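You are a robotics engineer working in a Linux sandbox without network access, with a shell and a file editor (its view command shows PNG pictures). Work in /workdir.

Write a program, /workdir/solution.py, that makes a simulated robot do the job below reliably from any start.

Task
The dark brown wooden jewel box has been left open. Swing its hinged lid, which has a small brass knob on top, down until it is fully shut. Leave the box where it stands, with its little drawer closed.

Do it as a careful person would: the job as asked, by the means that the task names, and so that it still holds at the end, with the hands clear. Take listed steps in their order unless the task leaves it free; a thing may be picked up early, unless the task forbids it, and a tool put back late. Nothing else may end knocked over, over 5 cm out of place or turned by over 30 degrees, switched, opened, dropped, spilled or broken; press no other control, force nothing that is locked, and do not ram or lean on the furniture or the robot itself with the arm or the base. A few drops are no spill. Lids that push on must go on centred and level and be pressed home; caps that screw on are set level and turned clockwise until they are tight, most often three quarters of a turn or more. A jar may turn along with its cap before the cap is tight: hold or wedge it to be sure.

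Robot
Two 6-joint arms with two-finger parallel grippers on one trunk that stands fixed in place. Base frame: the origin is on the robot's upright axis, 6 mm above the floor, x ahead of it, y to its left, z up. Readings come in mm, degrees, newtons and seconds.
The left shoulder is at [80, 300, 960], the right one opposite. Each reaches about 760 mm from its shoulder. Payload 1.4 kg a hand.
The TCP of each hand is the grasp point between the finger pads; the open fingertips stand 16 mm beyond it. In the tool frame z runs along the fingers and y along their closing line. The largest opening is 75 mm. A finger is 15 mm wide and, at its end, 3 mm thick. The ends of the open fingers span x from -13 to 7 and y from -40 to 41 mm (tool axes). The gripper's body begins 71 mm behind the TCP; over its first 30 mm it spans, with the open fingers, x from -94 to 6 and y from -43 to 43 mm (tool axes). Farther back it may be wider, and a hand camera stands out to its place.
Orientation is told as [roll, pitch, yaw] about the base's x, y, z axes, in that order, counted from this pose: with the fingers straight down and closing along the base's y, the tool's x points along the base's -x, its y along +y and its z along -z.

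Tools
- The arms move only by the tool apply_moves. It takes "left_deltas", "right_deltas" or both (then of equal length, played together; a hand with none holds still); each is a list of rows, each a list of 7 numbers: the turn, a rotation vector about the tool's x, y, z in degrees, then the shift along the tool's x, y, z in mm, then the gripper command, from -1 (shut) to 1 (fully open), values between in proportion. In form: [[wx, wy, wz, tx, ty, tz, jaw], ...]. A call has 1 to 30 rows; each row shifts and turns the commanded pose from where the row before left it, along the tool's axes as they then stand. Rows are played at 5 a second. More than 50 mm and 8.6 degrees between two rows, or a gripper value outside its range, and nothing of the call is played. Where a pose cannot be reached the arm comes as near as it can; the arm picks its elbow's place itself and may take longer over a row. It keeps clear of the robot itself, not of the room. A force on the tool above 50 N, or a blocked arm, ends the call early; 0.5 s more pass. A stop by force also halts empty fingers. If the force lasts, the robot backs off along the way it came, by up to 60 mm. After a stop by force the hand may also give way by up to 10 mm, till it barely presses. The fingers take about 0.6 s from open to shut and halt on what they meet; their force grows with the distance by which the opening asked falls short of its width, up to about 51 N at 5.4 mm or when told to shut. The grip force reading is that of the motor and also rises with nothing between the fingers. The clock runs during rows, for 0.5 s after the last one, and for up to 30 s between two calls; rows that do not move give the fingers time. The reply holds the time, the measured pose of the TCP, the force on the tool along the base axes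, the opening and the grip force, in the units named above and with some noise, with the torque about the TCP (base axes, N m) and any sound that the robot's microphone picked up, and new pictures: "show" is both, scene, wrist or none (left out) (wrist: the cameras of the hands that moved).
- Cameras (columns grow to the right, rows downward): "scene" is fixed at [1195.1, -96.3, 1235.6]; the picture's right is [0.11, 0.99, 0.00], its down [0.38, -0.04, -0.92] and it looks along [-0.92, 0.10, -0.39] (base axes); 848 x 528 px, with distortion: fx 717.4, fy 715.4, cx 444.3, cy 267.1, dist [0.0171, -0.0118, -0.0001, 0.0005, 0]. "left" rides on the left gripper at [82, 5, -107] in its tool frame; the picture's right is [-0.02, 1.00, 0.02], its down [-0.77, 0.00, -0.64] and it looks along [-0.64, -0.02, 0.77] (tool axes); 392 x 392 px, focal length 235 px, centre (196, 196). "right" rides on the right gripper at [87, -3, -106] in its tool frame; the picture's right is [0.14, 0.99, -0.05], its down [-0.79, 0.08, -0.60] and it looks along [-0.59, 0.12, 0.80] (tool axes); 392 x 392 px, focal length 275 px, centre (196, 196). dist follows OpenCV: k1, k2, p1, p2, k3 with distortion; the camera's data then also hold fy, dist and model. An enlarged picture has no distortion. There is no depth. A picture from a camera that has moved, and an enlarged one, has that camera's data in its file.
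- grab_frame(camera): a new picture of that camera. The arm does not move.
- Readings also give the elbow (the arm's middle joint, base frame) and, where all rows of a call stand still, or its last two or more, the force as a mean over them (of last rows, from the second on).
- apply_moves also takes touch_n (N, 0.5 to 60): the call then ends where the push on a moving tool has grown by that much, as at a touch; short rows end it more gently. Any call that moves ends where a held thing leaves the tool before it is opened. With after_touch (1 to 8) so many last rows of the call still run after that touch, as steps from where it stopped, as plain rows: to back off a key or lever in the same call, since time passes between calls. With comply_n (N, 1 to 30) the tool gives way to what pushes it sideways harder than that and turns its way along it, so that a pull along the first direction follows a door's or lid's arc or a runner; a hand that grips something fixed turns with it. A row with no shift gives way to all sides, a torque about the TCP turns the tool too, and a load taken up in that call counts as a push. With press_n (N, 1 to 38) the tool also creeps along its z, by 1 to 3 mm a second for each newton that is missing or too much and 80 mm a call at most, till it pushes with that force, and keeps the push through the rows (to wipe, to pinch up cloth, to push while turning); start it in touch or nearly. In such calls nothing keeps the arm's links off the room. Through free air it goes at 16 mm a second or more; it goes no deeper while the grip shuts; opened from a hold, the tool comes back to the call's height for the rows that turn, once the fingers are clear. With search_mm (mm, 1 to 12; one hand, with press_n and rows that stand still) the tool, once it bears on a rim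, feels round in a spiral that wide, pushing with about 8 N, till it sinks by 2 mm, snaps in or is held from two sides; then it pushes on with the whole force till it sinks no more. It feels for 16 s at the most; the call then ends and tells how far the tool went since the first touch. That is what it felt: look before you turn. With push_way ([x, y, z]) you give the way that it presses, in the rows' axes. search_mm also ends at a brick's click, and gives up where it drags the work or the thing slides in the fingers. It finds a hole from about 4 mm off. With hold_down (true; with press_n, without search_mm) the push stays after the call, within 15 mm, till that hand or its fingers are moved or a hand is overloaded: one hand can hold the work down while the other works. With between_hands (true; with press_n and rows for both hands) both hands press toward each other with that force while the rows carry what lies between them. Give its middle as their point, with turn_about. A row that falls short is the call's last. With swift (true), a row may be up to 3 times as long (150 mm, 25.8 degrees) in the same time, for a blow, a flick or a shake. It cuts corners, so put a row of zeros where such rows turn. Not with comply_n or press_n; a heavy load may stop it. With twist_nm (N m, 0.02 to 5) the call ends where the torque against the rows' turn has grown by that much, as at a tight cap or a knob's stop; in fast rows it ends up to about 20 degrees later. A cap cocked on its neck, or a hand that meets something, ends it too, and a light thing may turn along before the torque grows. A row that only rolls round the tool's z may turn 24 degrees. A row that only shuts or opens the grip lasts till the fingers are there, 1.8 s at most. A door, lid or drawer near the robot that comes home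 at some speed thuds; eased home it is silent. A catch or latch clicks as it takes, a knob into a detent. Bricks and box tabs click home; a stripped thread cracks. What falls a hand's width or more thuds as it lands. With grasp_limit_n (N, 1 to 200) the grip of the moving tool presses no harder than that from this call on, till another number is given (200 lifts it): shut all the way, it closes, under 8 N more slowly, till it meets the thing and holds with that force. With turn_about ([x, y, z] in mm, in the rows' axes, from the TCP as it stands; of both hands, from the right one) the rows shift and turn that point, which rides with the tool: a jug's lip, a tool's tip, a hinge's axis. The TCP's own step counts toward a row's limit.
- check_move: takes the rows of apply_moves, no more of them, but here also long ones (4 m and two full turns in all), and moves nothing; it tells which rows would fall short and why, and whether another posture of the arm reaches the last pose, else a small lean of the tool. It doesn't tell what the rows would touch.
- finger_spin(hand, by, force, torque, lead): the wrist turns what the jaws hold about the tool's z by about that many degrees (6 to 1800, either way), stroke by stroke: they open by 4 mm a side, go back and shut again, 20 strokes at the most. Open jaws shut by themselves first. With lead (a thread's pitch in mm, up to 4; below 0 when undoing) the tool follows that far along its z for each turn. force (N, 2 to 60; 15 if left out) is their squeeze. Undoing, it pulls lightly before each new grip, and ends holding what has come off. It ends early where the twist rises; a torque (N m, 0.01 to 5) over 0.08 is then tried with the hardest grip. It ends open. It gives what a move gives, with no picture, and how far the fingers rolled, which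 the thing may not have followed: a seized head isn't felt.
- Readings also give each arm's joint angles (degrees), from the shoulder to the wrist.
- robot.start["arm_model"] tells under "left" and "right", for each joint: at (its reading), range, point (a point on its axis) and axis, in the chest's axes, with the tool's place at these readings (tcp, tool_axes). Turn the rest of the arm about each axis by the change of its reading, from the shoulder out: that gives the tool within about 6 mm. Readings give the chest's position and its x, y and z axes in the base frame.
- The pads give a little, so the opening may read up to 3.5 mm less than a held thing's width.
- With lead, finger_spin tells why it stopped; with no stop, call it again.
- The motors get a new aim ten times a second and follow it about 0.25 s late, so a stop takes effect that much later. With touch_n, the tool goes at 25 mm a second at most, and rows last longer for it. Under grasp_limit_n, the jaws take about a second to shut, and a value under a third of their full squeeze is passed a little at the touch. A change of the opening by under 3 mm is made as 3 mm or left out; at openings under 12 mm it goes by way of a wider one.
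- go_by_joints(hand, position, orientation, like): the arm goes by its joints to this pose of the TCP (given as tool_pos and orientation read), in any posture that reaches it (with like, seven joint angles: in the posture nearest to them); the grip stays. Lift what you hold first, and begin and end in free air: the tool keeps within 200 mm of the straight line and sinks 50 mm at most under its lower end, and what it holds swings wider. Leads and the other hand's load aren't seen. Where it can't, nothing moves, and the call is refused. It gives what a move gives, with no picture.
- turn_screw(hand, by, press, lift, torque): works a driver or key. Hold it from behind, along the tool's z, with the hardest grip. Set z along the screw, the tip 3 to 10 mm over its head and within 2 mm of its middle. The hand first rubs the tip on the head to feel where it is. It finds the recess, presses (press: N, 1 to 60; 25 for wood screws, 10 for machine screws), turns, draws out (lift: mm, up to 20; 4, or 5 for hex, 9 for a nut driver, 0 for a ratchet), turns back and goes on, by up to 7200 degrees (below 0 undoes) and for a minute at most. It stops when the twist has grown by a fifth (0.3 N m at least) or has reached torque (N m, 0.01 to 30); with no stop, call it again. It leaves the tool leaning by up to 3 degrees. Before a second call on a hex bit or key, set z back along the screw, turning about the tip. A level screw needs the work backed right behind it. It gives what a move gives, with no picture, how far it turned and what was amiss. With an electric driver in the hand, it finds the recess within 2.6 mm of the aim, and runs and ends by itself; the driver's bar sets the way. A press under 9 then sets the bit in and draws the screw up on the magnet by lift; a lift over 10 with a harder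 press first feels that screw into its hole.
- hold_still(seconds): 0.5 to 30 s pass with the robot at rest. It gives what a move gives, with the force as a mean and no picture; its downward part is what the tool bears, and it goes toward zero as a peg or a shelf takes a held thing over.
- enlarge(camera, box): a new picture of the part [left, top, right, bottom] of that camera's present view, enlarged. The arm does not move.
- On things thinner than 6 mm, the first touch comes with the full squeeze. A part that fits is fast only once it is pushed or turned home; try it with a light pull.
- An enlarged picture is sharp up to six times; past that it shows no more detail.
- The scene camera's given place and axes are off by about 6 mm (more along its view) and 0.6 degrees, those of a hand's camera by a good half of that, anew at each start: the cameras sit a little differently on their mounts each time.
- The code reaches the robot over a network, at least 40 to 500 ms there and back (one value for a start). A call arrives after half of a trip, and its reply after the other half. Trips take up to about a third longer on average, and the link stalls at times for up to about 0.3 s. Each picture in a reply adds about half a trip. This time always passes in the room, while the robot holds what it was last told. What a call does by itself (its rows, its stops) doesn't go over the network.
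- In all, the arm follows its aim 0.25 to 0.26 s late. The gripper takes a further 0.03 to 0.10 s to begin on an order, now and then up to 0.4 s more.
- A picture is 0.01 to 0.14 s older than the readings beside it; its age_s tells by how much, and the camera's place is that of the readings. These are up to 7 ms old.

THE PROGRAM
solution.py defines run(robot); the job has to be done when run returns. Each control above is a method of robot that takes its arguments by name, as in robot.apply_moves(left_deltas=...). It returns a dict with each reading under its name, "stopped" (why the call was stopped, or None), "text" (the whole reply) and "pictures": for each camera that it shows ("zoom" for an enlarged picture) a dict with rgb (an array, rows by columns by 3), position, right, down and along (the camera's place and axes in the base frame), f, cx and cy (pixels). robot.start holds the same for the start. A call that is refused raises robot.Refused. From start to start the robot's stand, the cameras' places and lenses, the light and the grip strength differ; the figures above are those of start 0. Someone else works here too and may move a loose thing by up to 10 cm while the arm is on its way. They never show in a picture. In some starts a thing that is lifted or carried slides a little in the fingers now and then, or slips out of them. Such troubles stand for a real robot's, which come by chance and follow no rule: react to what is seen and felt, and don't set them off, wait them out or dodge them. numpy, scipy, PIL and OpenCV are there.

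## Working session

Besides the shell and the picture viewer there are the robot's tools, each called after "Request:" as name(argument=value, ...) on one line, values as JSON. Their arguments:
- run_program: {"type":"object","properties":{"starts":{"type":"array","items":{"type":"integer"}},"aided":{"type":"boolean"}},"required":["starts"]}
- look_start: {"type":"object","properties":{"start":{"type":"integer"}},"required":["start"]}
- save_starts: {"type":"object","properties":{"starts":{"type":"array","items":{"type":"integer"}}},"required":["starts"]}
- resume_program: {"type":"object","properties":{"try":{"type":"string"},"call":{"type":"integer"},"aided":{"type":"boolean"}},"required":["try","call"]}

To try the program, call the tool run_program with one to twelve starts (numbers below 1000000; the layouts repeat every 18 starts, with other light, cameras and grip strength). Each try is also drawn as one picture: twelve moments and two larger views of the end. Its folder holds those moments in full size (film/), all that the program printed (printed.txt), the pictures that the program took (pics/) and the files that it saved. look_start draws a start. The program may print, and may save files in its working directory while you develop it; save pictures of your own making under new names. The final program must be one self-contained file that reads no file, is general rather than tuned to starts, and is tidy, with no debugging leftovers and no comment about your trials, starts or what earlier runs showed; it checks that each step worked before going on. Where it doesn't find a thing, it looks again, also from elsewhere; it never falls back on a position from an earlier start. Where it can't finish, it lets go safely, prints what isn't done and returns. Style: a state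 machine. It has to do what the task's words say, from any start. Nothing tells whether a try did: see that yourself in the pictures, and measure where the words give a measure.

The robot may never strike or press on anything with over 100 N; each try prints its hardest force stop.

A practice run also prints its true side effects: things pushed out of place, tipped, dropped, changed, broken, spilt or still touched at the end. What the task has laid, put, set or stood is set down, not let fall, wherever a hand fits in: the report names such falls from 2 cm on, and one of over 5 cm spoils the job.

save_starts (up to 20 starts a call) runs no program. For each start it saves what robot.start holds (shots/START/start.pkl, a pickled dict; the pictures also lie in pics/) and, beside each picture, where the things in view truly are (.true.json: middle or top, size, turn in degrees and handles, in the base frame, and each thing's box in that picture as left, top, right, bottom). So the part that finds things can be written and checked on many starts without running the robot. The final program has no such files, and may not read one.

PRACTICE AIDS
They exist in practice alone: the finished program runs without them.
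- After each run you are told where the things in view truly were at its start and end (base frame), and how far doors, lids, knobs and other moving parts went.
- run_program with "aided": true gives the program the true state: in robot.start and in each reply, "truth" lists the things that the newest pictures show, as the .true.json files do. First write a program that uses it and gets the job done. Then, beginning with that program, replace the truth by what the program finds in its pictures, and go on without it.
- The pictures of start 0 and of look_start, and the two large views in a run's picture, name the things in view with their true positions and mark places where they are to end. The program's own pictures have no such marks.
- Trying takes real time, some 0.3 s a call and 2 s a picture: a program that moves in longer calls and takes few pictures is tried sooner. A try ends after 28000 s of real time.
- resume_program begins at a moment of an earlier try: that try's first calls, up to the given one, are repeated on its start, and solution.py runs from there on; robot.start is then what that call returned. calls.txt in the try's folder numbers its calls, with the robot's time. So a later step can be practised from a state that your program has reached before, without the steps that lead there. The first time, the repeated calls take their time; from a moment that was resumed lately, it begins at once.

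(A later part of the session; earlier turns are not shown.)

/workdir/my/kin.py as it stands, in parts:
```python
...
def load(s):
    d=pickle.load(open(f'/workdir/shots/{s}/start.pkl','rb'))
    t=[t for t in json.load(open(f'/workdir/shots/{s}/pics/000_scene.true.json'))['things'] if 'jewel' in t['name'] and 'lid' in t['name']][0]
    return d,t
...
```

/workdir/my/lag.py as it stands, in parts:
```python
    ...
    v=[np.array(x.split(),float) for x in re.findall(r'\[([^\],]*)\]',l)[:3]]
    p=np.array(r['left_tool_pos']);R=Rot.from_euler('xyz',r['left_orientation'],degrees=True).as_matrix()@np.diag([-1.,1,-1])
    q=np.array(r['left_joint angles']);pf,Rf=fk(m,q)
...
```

View /workdir/my/v1.png

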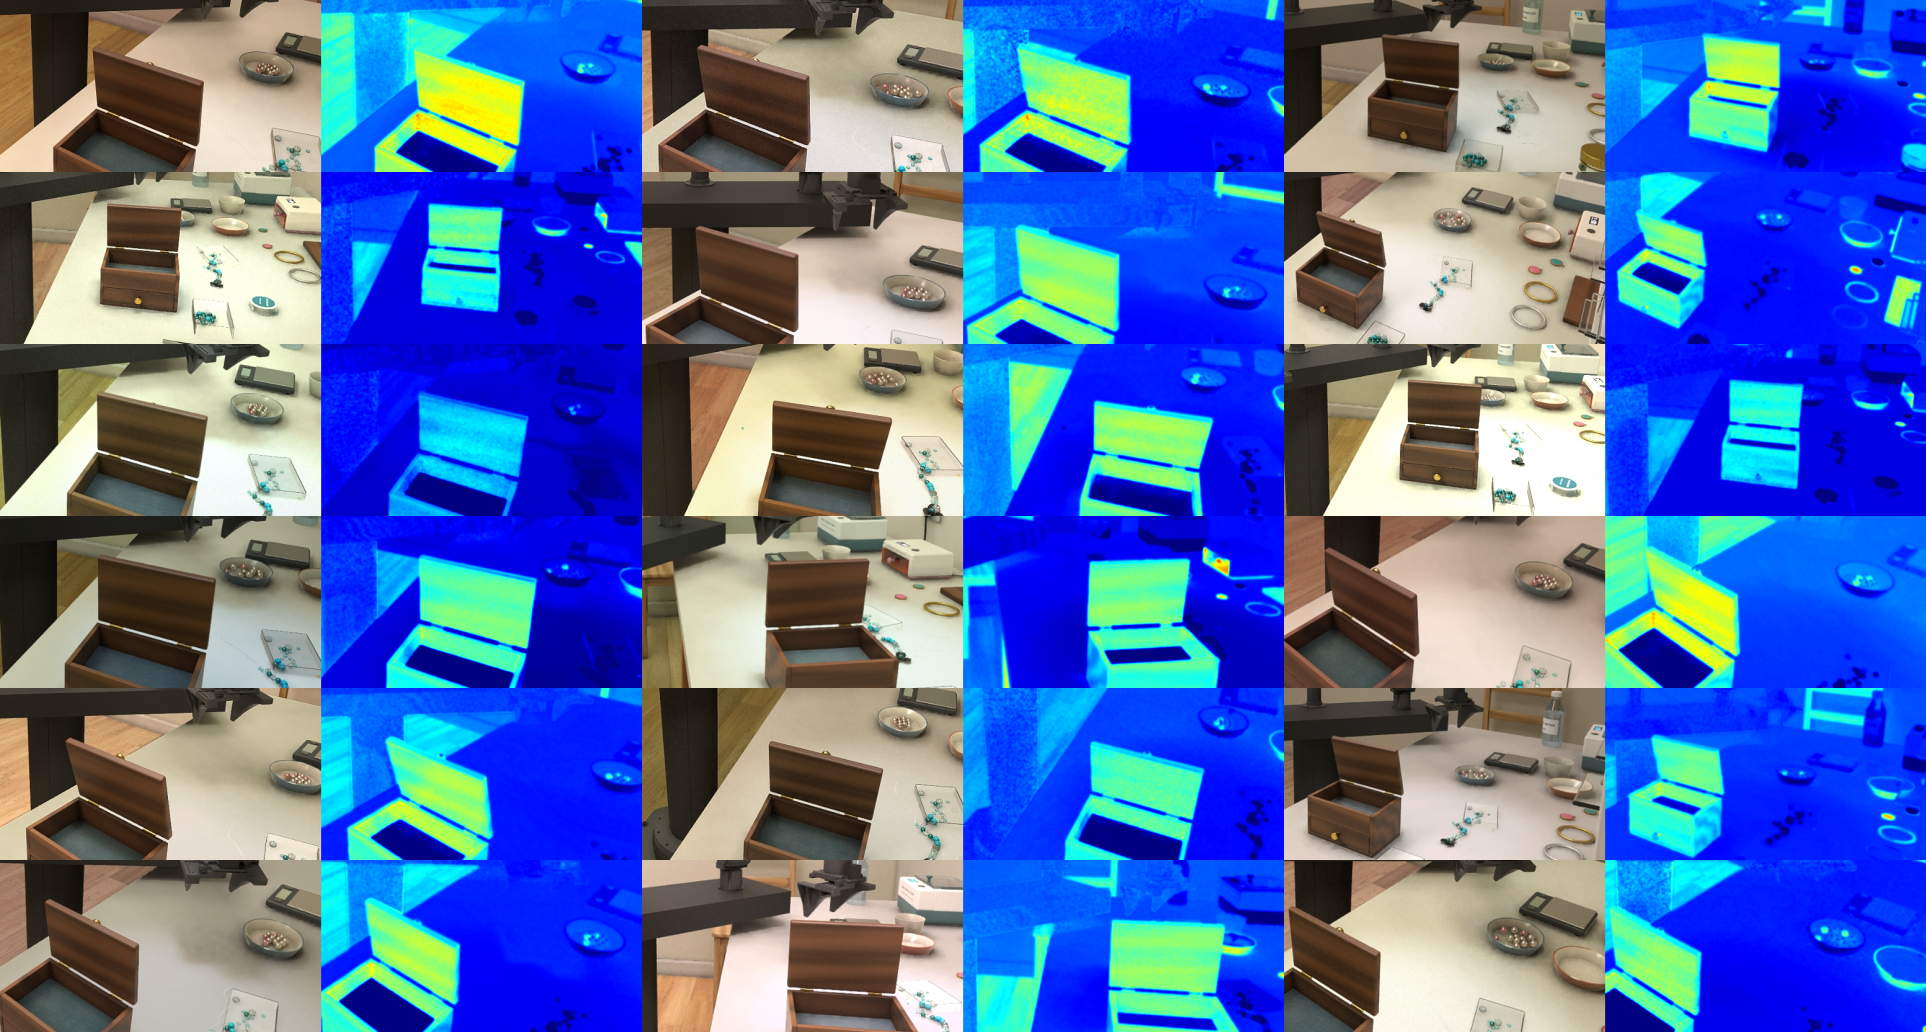

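View /workdir/my/v2.png

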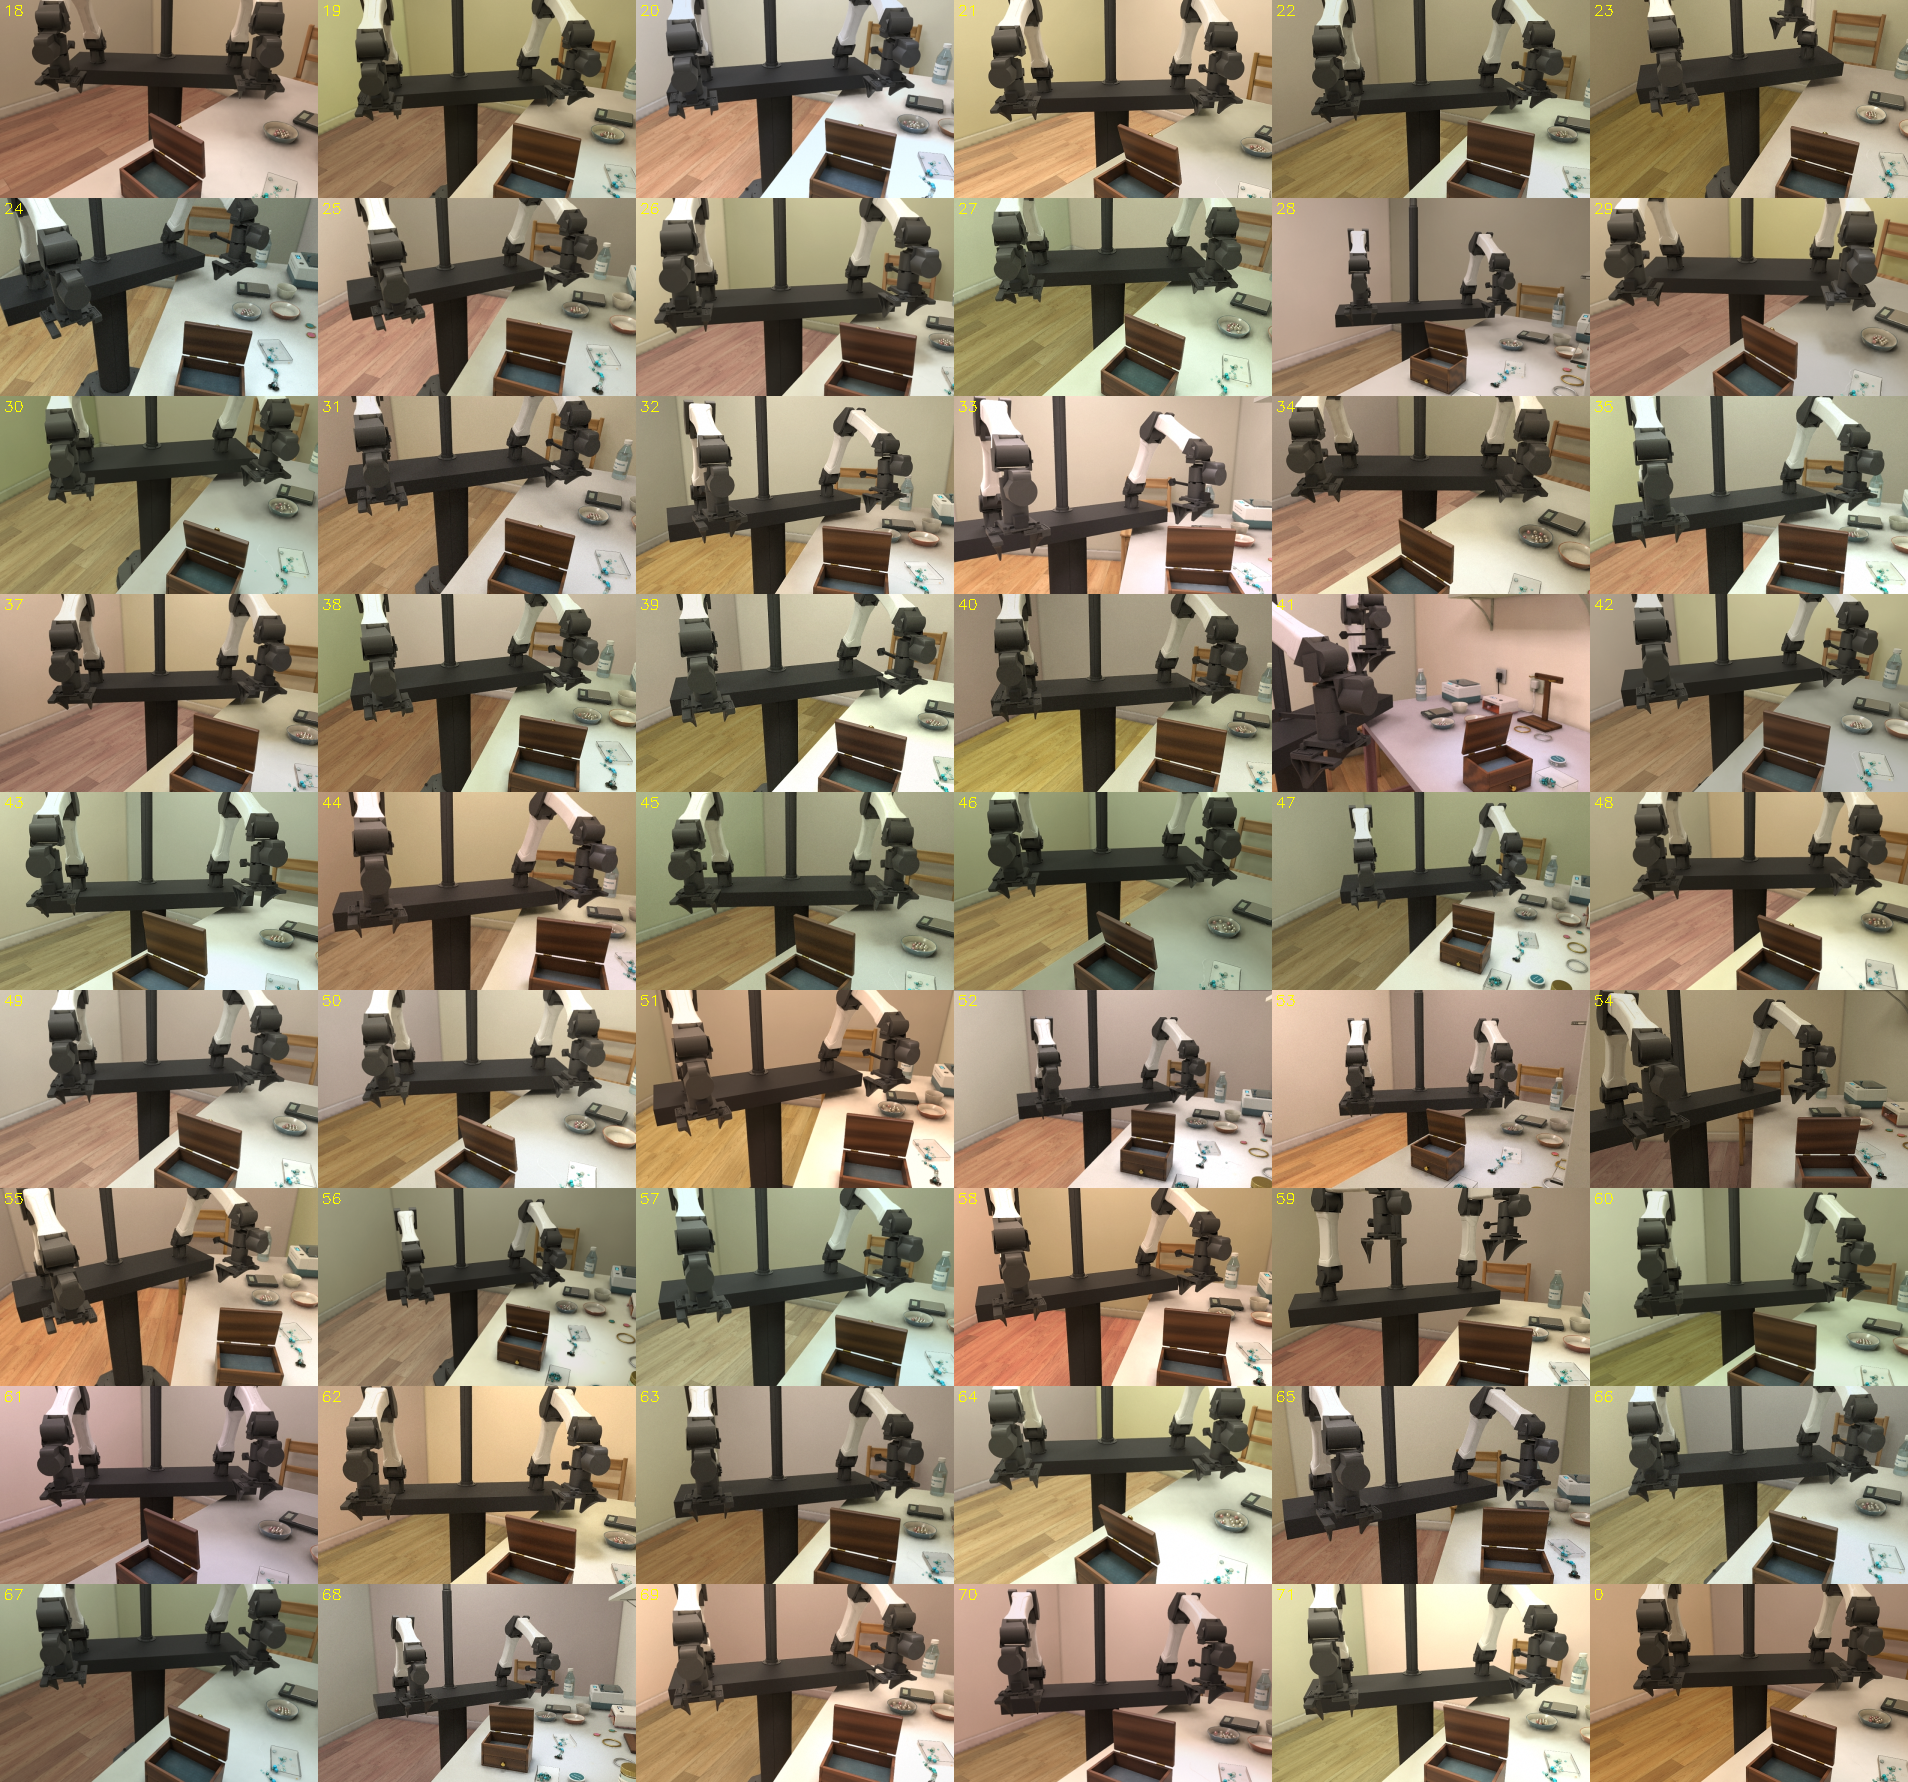

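```bash
cd /workdir/my; cat > fing.py <<'EOF'
from kin import *
import cv2
R0=np.diag([-1.,1,-1])
def pose(r,h): return np.array(r[h+'_tool_pos']),Rot.from_euler('xyz',r[h+'_orientation'],degrees=True).as_matrix()@R0
out=[]
for h in('left','right'):
    acc=[];cams=[]
    for s in [s for s in range(72) if s!=36]:
        d,t=load(s);c=d['pictures'][h];p,R=pose(d,h)
        Y,Z=np.meshgrid(np.arange(-100,100,.2),np.arange(30,-90,-.2))
        X=np.stack([np.full_like(Y,6),Y,Z],-1)@R.T+p-c['position']
        C=X@np.array([c['right'],c['down'],c['along']]).T
        u=(C[...,0]/C[...,2]*c['f']+c['cx']-.5).astype(np.float32);v=(C[...,1]/C[...,2]*c['f']+c['cy']-.5).astype(np.float32)
        acc.append(cv2.remap(c['rgb'],u,v,cv2.INTER_LINEAR));cams.append(R.T@(c['position']-p))
    cams=np.array(cams);print(h,cams.mean(0),cams.min(0),cams.max(0))
    m=np.median(acc,0)
    m=(255*(m/255)**.6).astype(np.uint8)
    for y in range(-100,100,20): cv2.line(m,((y+100)*5,0),((y+100)*5,600),(0,255,0));cv2.putText(m,str(y),((y+100)*5,12),0,.4,(255,0,0))
    for z in range(20,-90,-20): cv2.line(m,(0,(30-z)*5),(1000,(30-z)*5),(0,255,0));cv2.putText(m,str(z),(0,(30-z)*5),0,.4,(255,0,0))
    out.append(m)
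cv2.imwrite('v1.png',np.vstack(out)[...,::-1])
EOF
python3 fing.py
cd ..; cat > solution.py <<'EOF'
import numpy as np, pickle
from scipy.spatial.transform import Rotation as Rot
R0=np.diag([-1.,1,-1])
def pose(r,h): return np.array(r[h+'_tool_pos']),Rot.from_euler('xyz',r[h+'_orientation'],degrees=True).as_matrix()@R0
LOG=[]
def run(robot):
    c=robot.start['pictures']['scene']
    def zoom(p,w):
        X=np.array([c['right'],c['down'],c['along']])@(p-c['position']);u=X[0]/X[2]*c['f']+c['cx'];v=X[1]/X[2]*c['f']+c['cy']
        return robot.enlarge(camera='scene',box=[int(u-w),int(v-w*.62),int(u+w),int(v+w*.62)])
    r=robot.start
    for k,(n,j) in enumerate([(2,1),(5,1),(5,1),(0,-1),(-10,-.65)]):
        rows=[[0,0,8*np.sign(n).item(),0,0,0,j]]*abs(n)+[[0]*6+[j]]*3
        r=robot.apply_moves(right_deltas=rows,show='wrist')
        p,R=pose(r,'right')
        LOG.append((r,zoom(p+R@[-20,0,-30],95)))
        print(r['right_orientation'],r['right_opening'])
    pickle.dump(LOG,open('log.pkl','wb'))
EOF
```

```text
left [  83.36168316    8.35615069 -107.65461362] [  75.23160142    2.41899556 -110.63011511] [  89.31527561   14.14087335 -104.23943797]
right [  82.29616858   -7.92491118 -108.10291505] [  75.083669    -14.34806829 -111.30631207] [  89.51268812   -1.70792724 -104.70366778]
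```

View /workdir/my/v1.png

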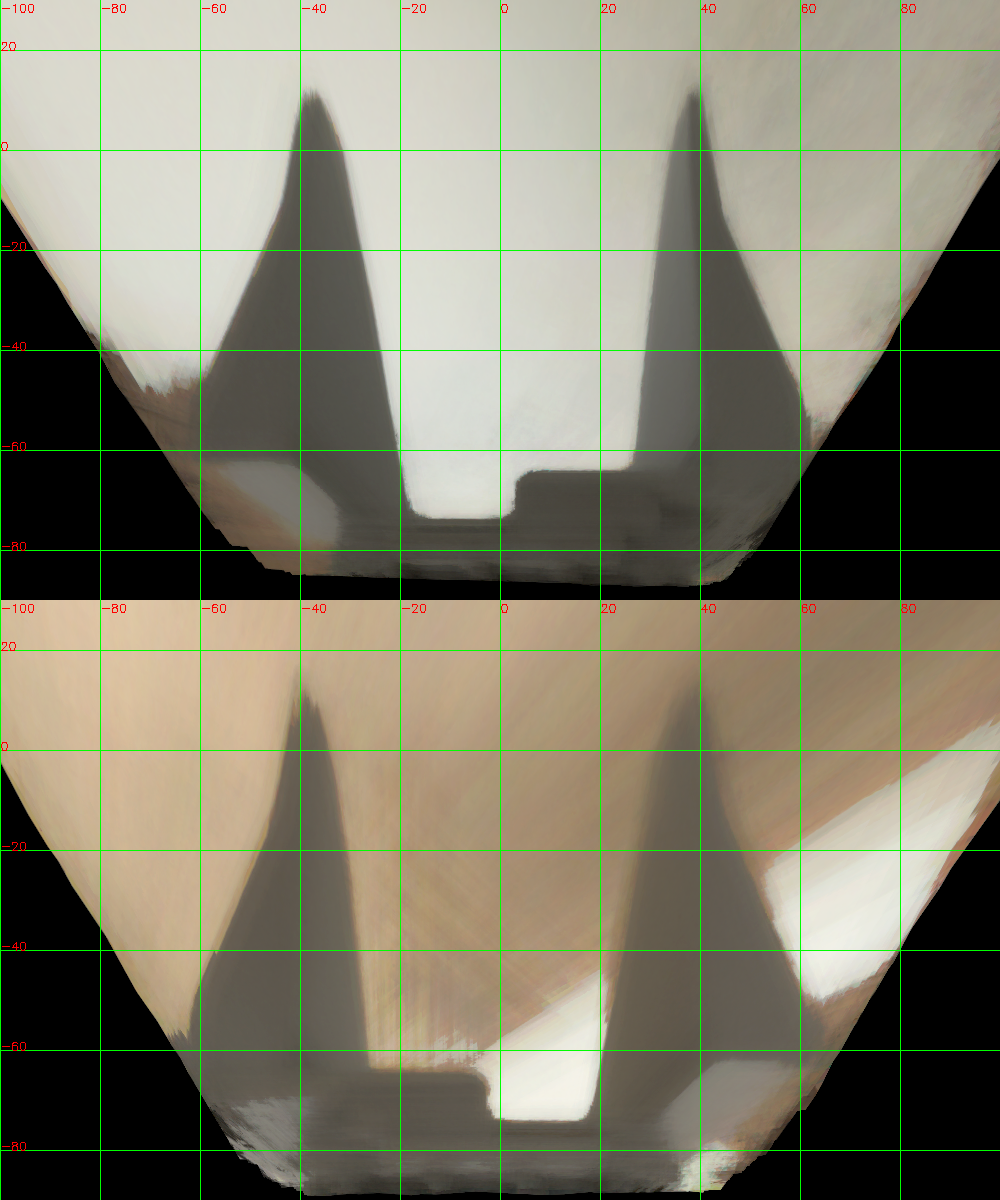

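Request:
run_program(starts=[7], aided=true)

```text
start 7: the program ran to its end; ended at 13 s after 10 calls; force stops 0; side effects: none; picture: runs/008_start7/film.png
truly, at the start (base frame, mm): lid of the jewel box middle [664.0, -4.0, 900.0], turned to 80.0 degrees (shut 0.0, open 100.0); large pearl bead middle [447.0, 356.0, 768.0], turned -33.0 degrees; large pearl bead middle [419.0, 378.0, 768.0], turned 48.0 degrees; large pearl bead middle [410.0, 387.0, 768.0], turned 87.0 degrees; large pearl bead middle [430.0, 382.0, 768.0], turned 161.0 degrees; large pearl bead middle [422.0, 390.0, 768.0], turned -52.0 degrees; pearl dish middle [429.0, 387.0, 771.0], turned -25.0 degrees; large pearl bead middle [413.0, 398.0, 768.0], turned 12.0 degrees; large pearl bead middle [433.0, 393.0, 768.0], turned -88.0 degrees; large pearl bead middle [425.0, 402.0, 768.0], turned 48.0 degrees; large pearl bead middle [416.0, 410.0, 768.0], turned 122.0 degrees; large pearl bead middle [436.0, 405.0, 768.0], turned 11.0 degrees; large pearl bead middle [458.0, 396.0, 768.0], turned -61.0 degrees; large pearl bead middle [428.0, 413.0, 768.0], turned -162.0 degrees; tare key of the scale middle [363.0, 463.0, 778.0], slid to -0.0 (shut 0.0, open 2.0); bead scale middle [373.0, 522.0, 770.0], turned -47.0 degrees
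truly, at the end (base frame, mm): lid of the jewel box middle [664.0, -4.0, 900.0], turned to 80.0 degrees (shut 0.0, open 100.0); large pearl bead middle [447.0, 356.0, 768.0], turned -33.0 degrees; large pearl bead middle [419.0, 378.0, 768.0], turned 48.0 degrees; large pearl bead middle [410.0, 387.0, 768.0], turned 87.0 degrees; large pearl bead middle [430.0, 382.0, 768.0], turned 161.0 degrees; large pearl bead middle [422.0, 390.0, 768.0], turned -52.0 degrees; pearl dish middle [429.0, 387.0, 771.0], turned -25.0 degrees; large pearl bead middle [413.0, 398.0, 768.0], turned 12.0 degrees; large pearl bead middle [433.0, 393.0, 768.0], turned -88.0 degrees; large pearl bead middle [425.0, 402.0, 768.0], turned 48.0 degrees; large pearl bead middle [416.0, 410.0, 768.0], turned 122.0 degrees; large pearl bead middle [436.0, 405.0, 768.0], turned 11.0 degrees; large pearl bead middle [458.0, 396.0, 768.0], turned -61.0 degrees; large pearl bead middle [428.0, 413.0, 768.0], turned -162.0 degrees; tare key of the scale middle [363.0, 463.0, 778.0], slid to -0.0 (shut 0.0, open 2.0); bead scale middle [373.0, 522.0, 770.0], turned -47.0 degrees
truly, parts that move: lid of the jewel box turns from 0 (shut) to 100 (open) degrees: 80 at the start, 80 to 80 on the way, 80 at the end; tare key of the scale slides from 0 (shut) to 2 (open) mm: -0 at the start, -0 to -0 on the way, -0 at the end
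[-0.4, -0.1, -15.0] 75.0
[-0.6, 0.0, -54.9] 75.0
[-0.3, -0.4, -95.2] 75.0
[-0.3, -0.4, -95.4] 0.0
[-0.2, -0.5, -16.1] 13.0
```

```bash
cd /workdir/my; python3 -c "
import pickle,cv2,numpy as np
L=pickle.load(open('../runs/008_start7/log.pkl','rb'))
ims=[cv2.resize((255*(z['pictures']['zoom']['rgb']/255)**.6).astype(np.uint8),(848,528)) for r,z in L]
cv2.imwrite('v1.png',np.vstack([np.hstack([ims[0],ims[1]]),np.hstack([ims[2],ims[4]])])[...,::-1])
"
```

```text
(no output)
```

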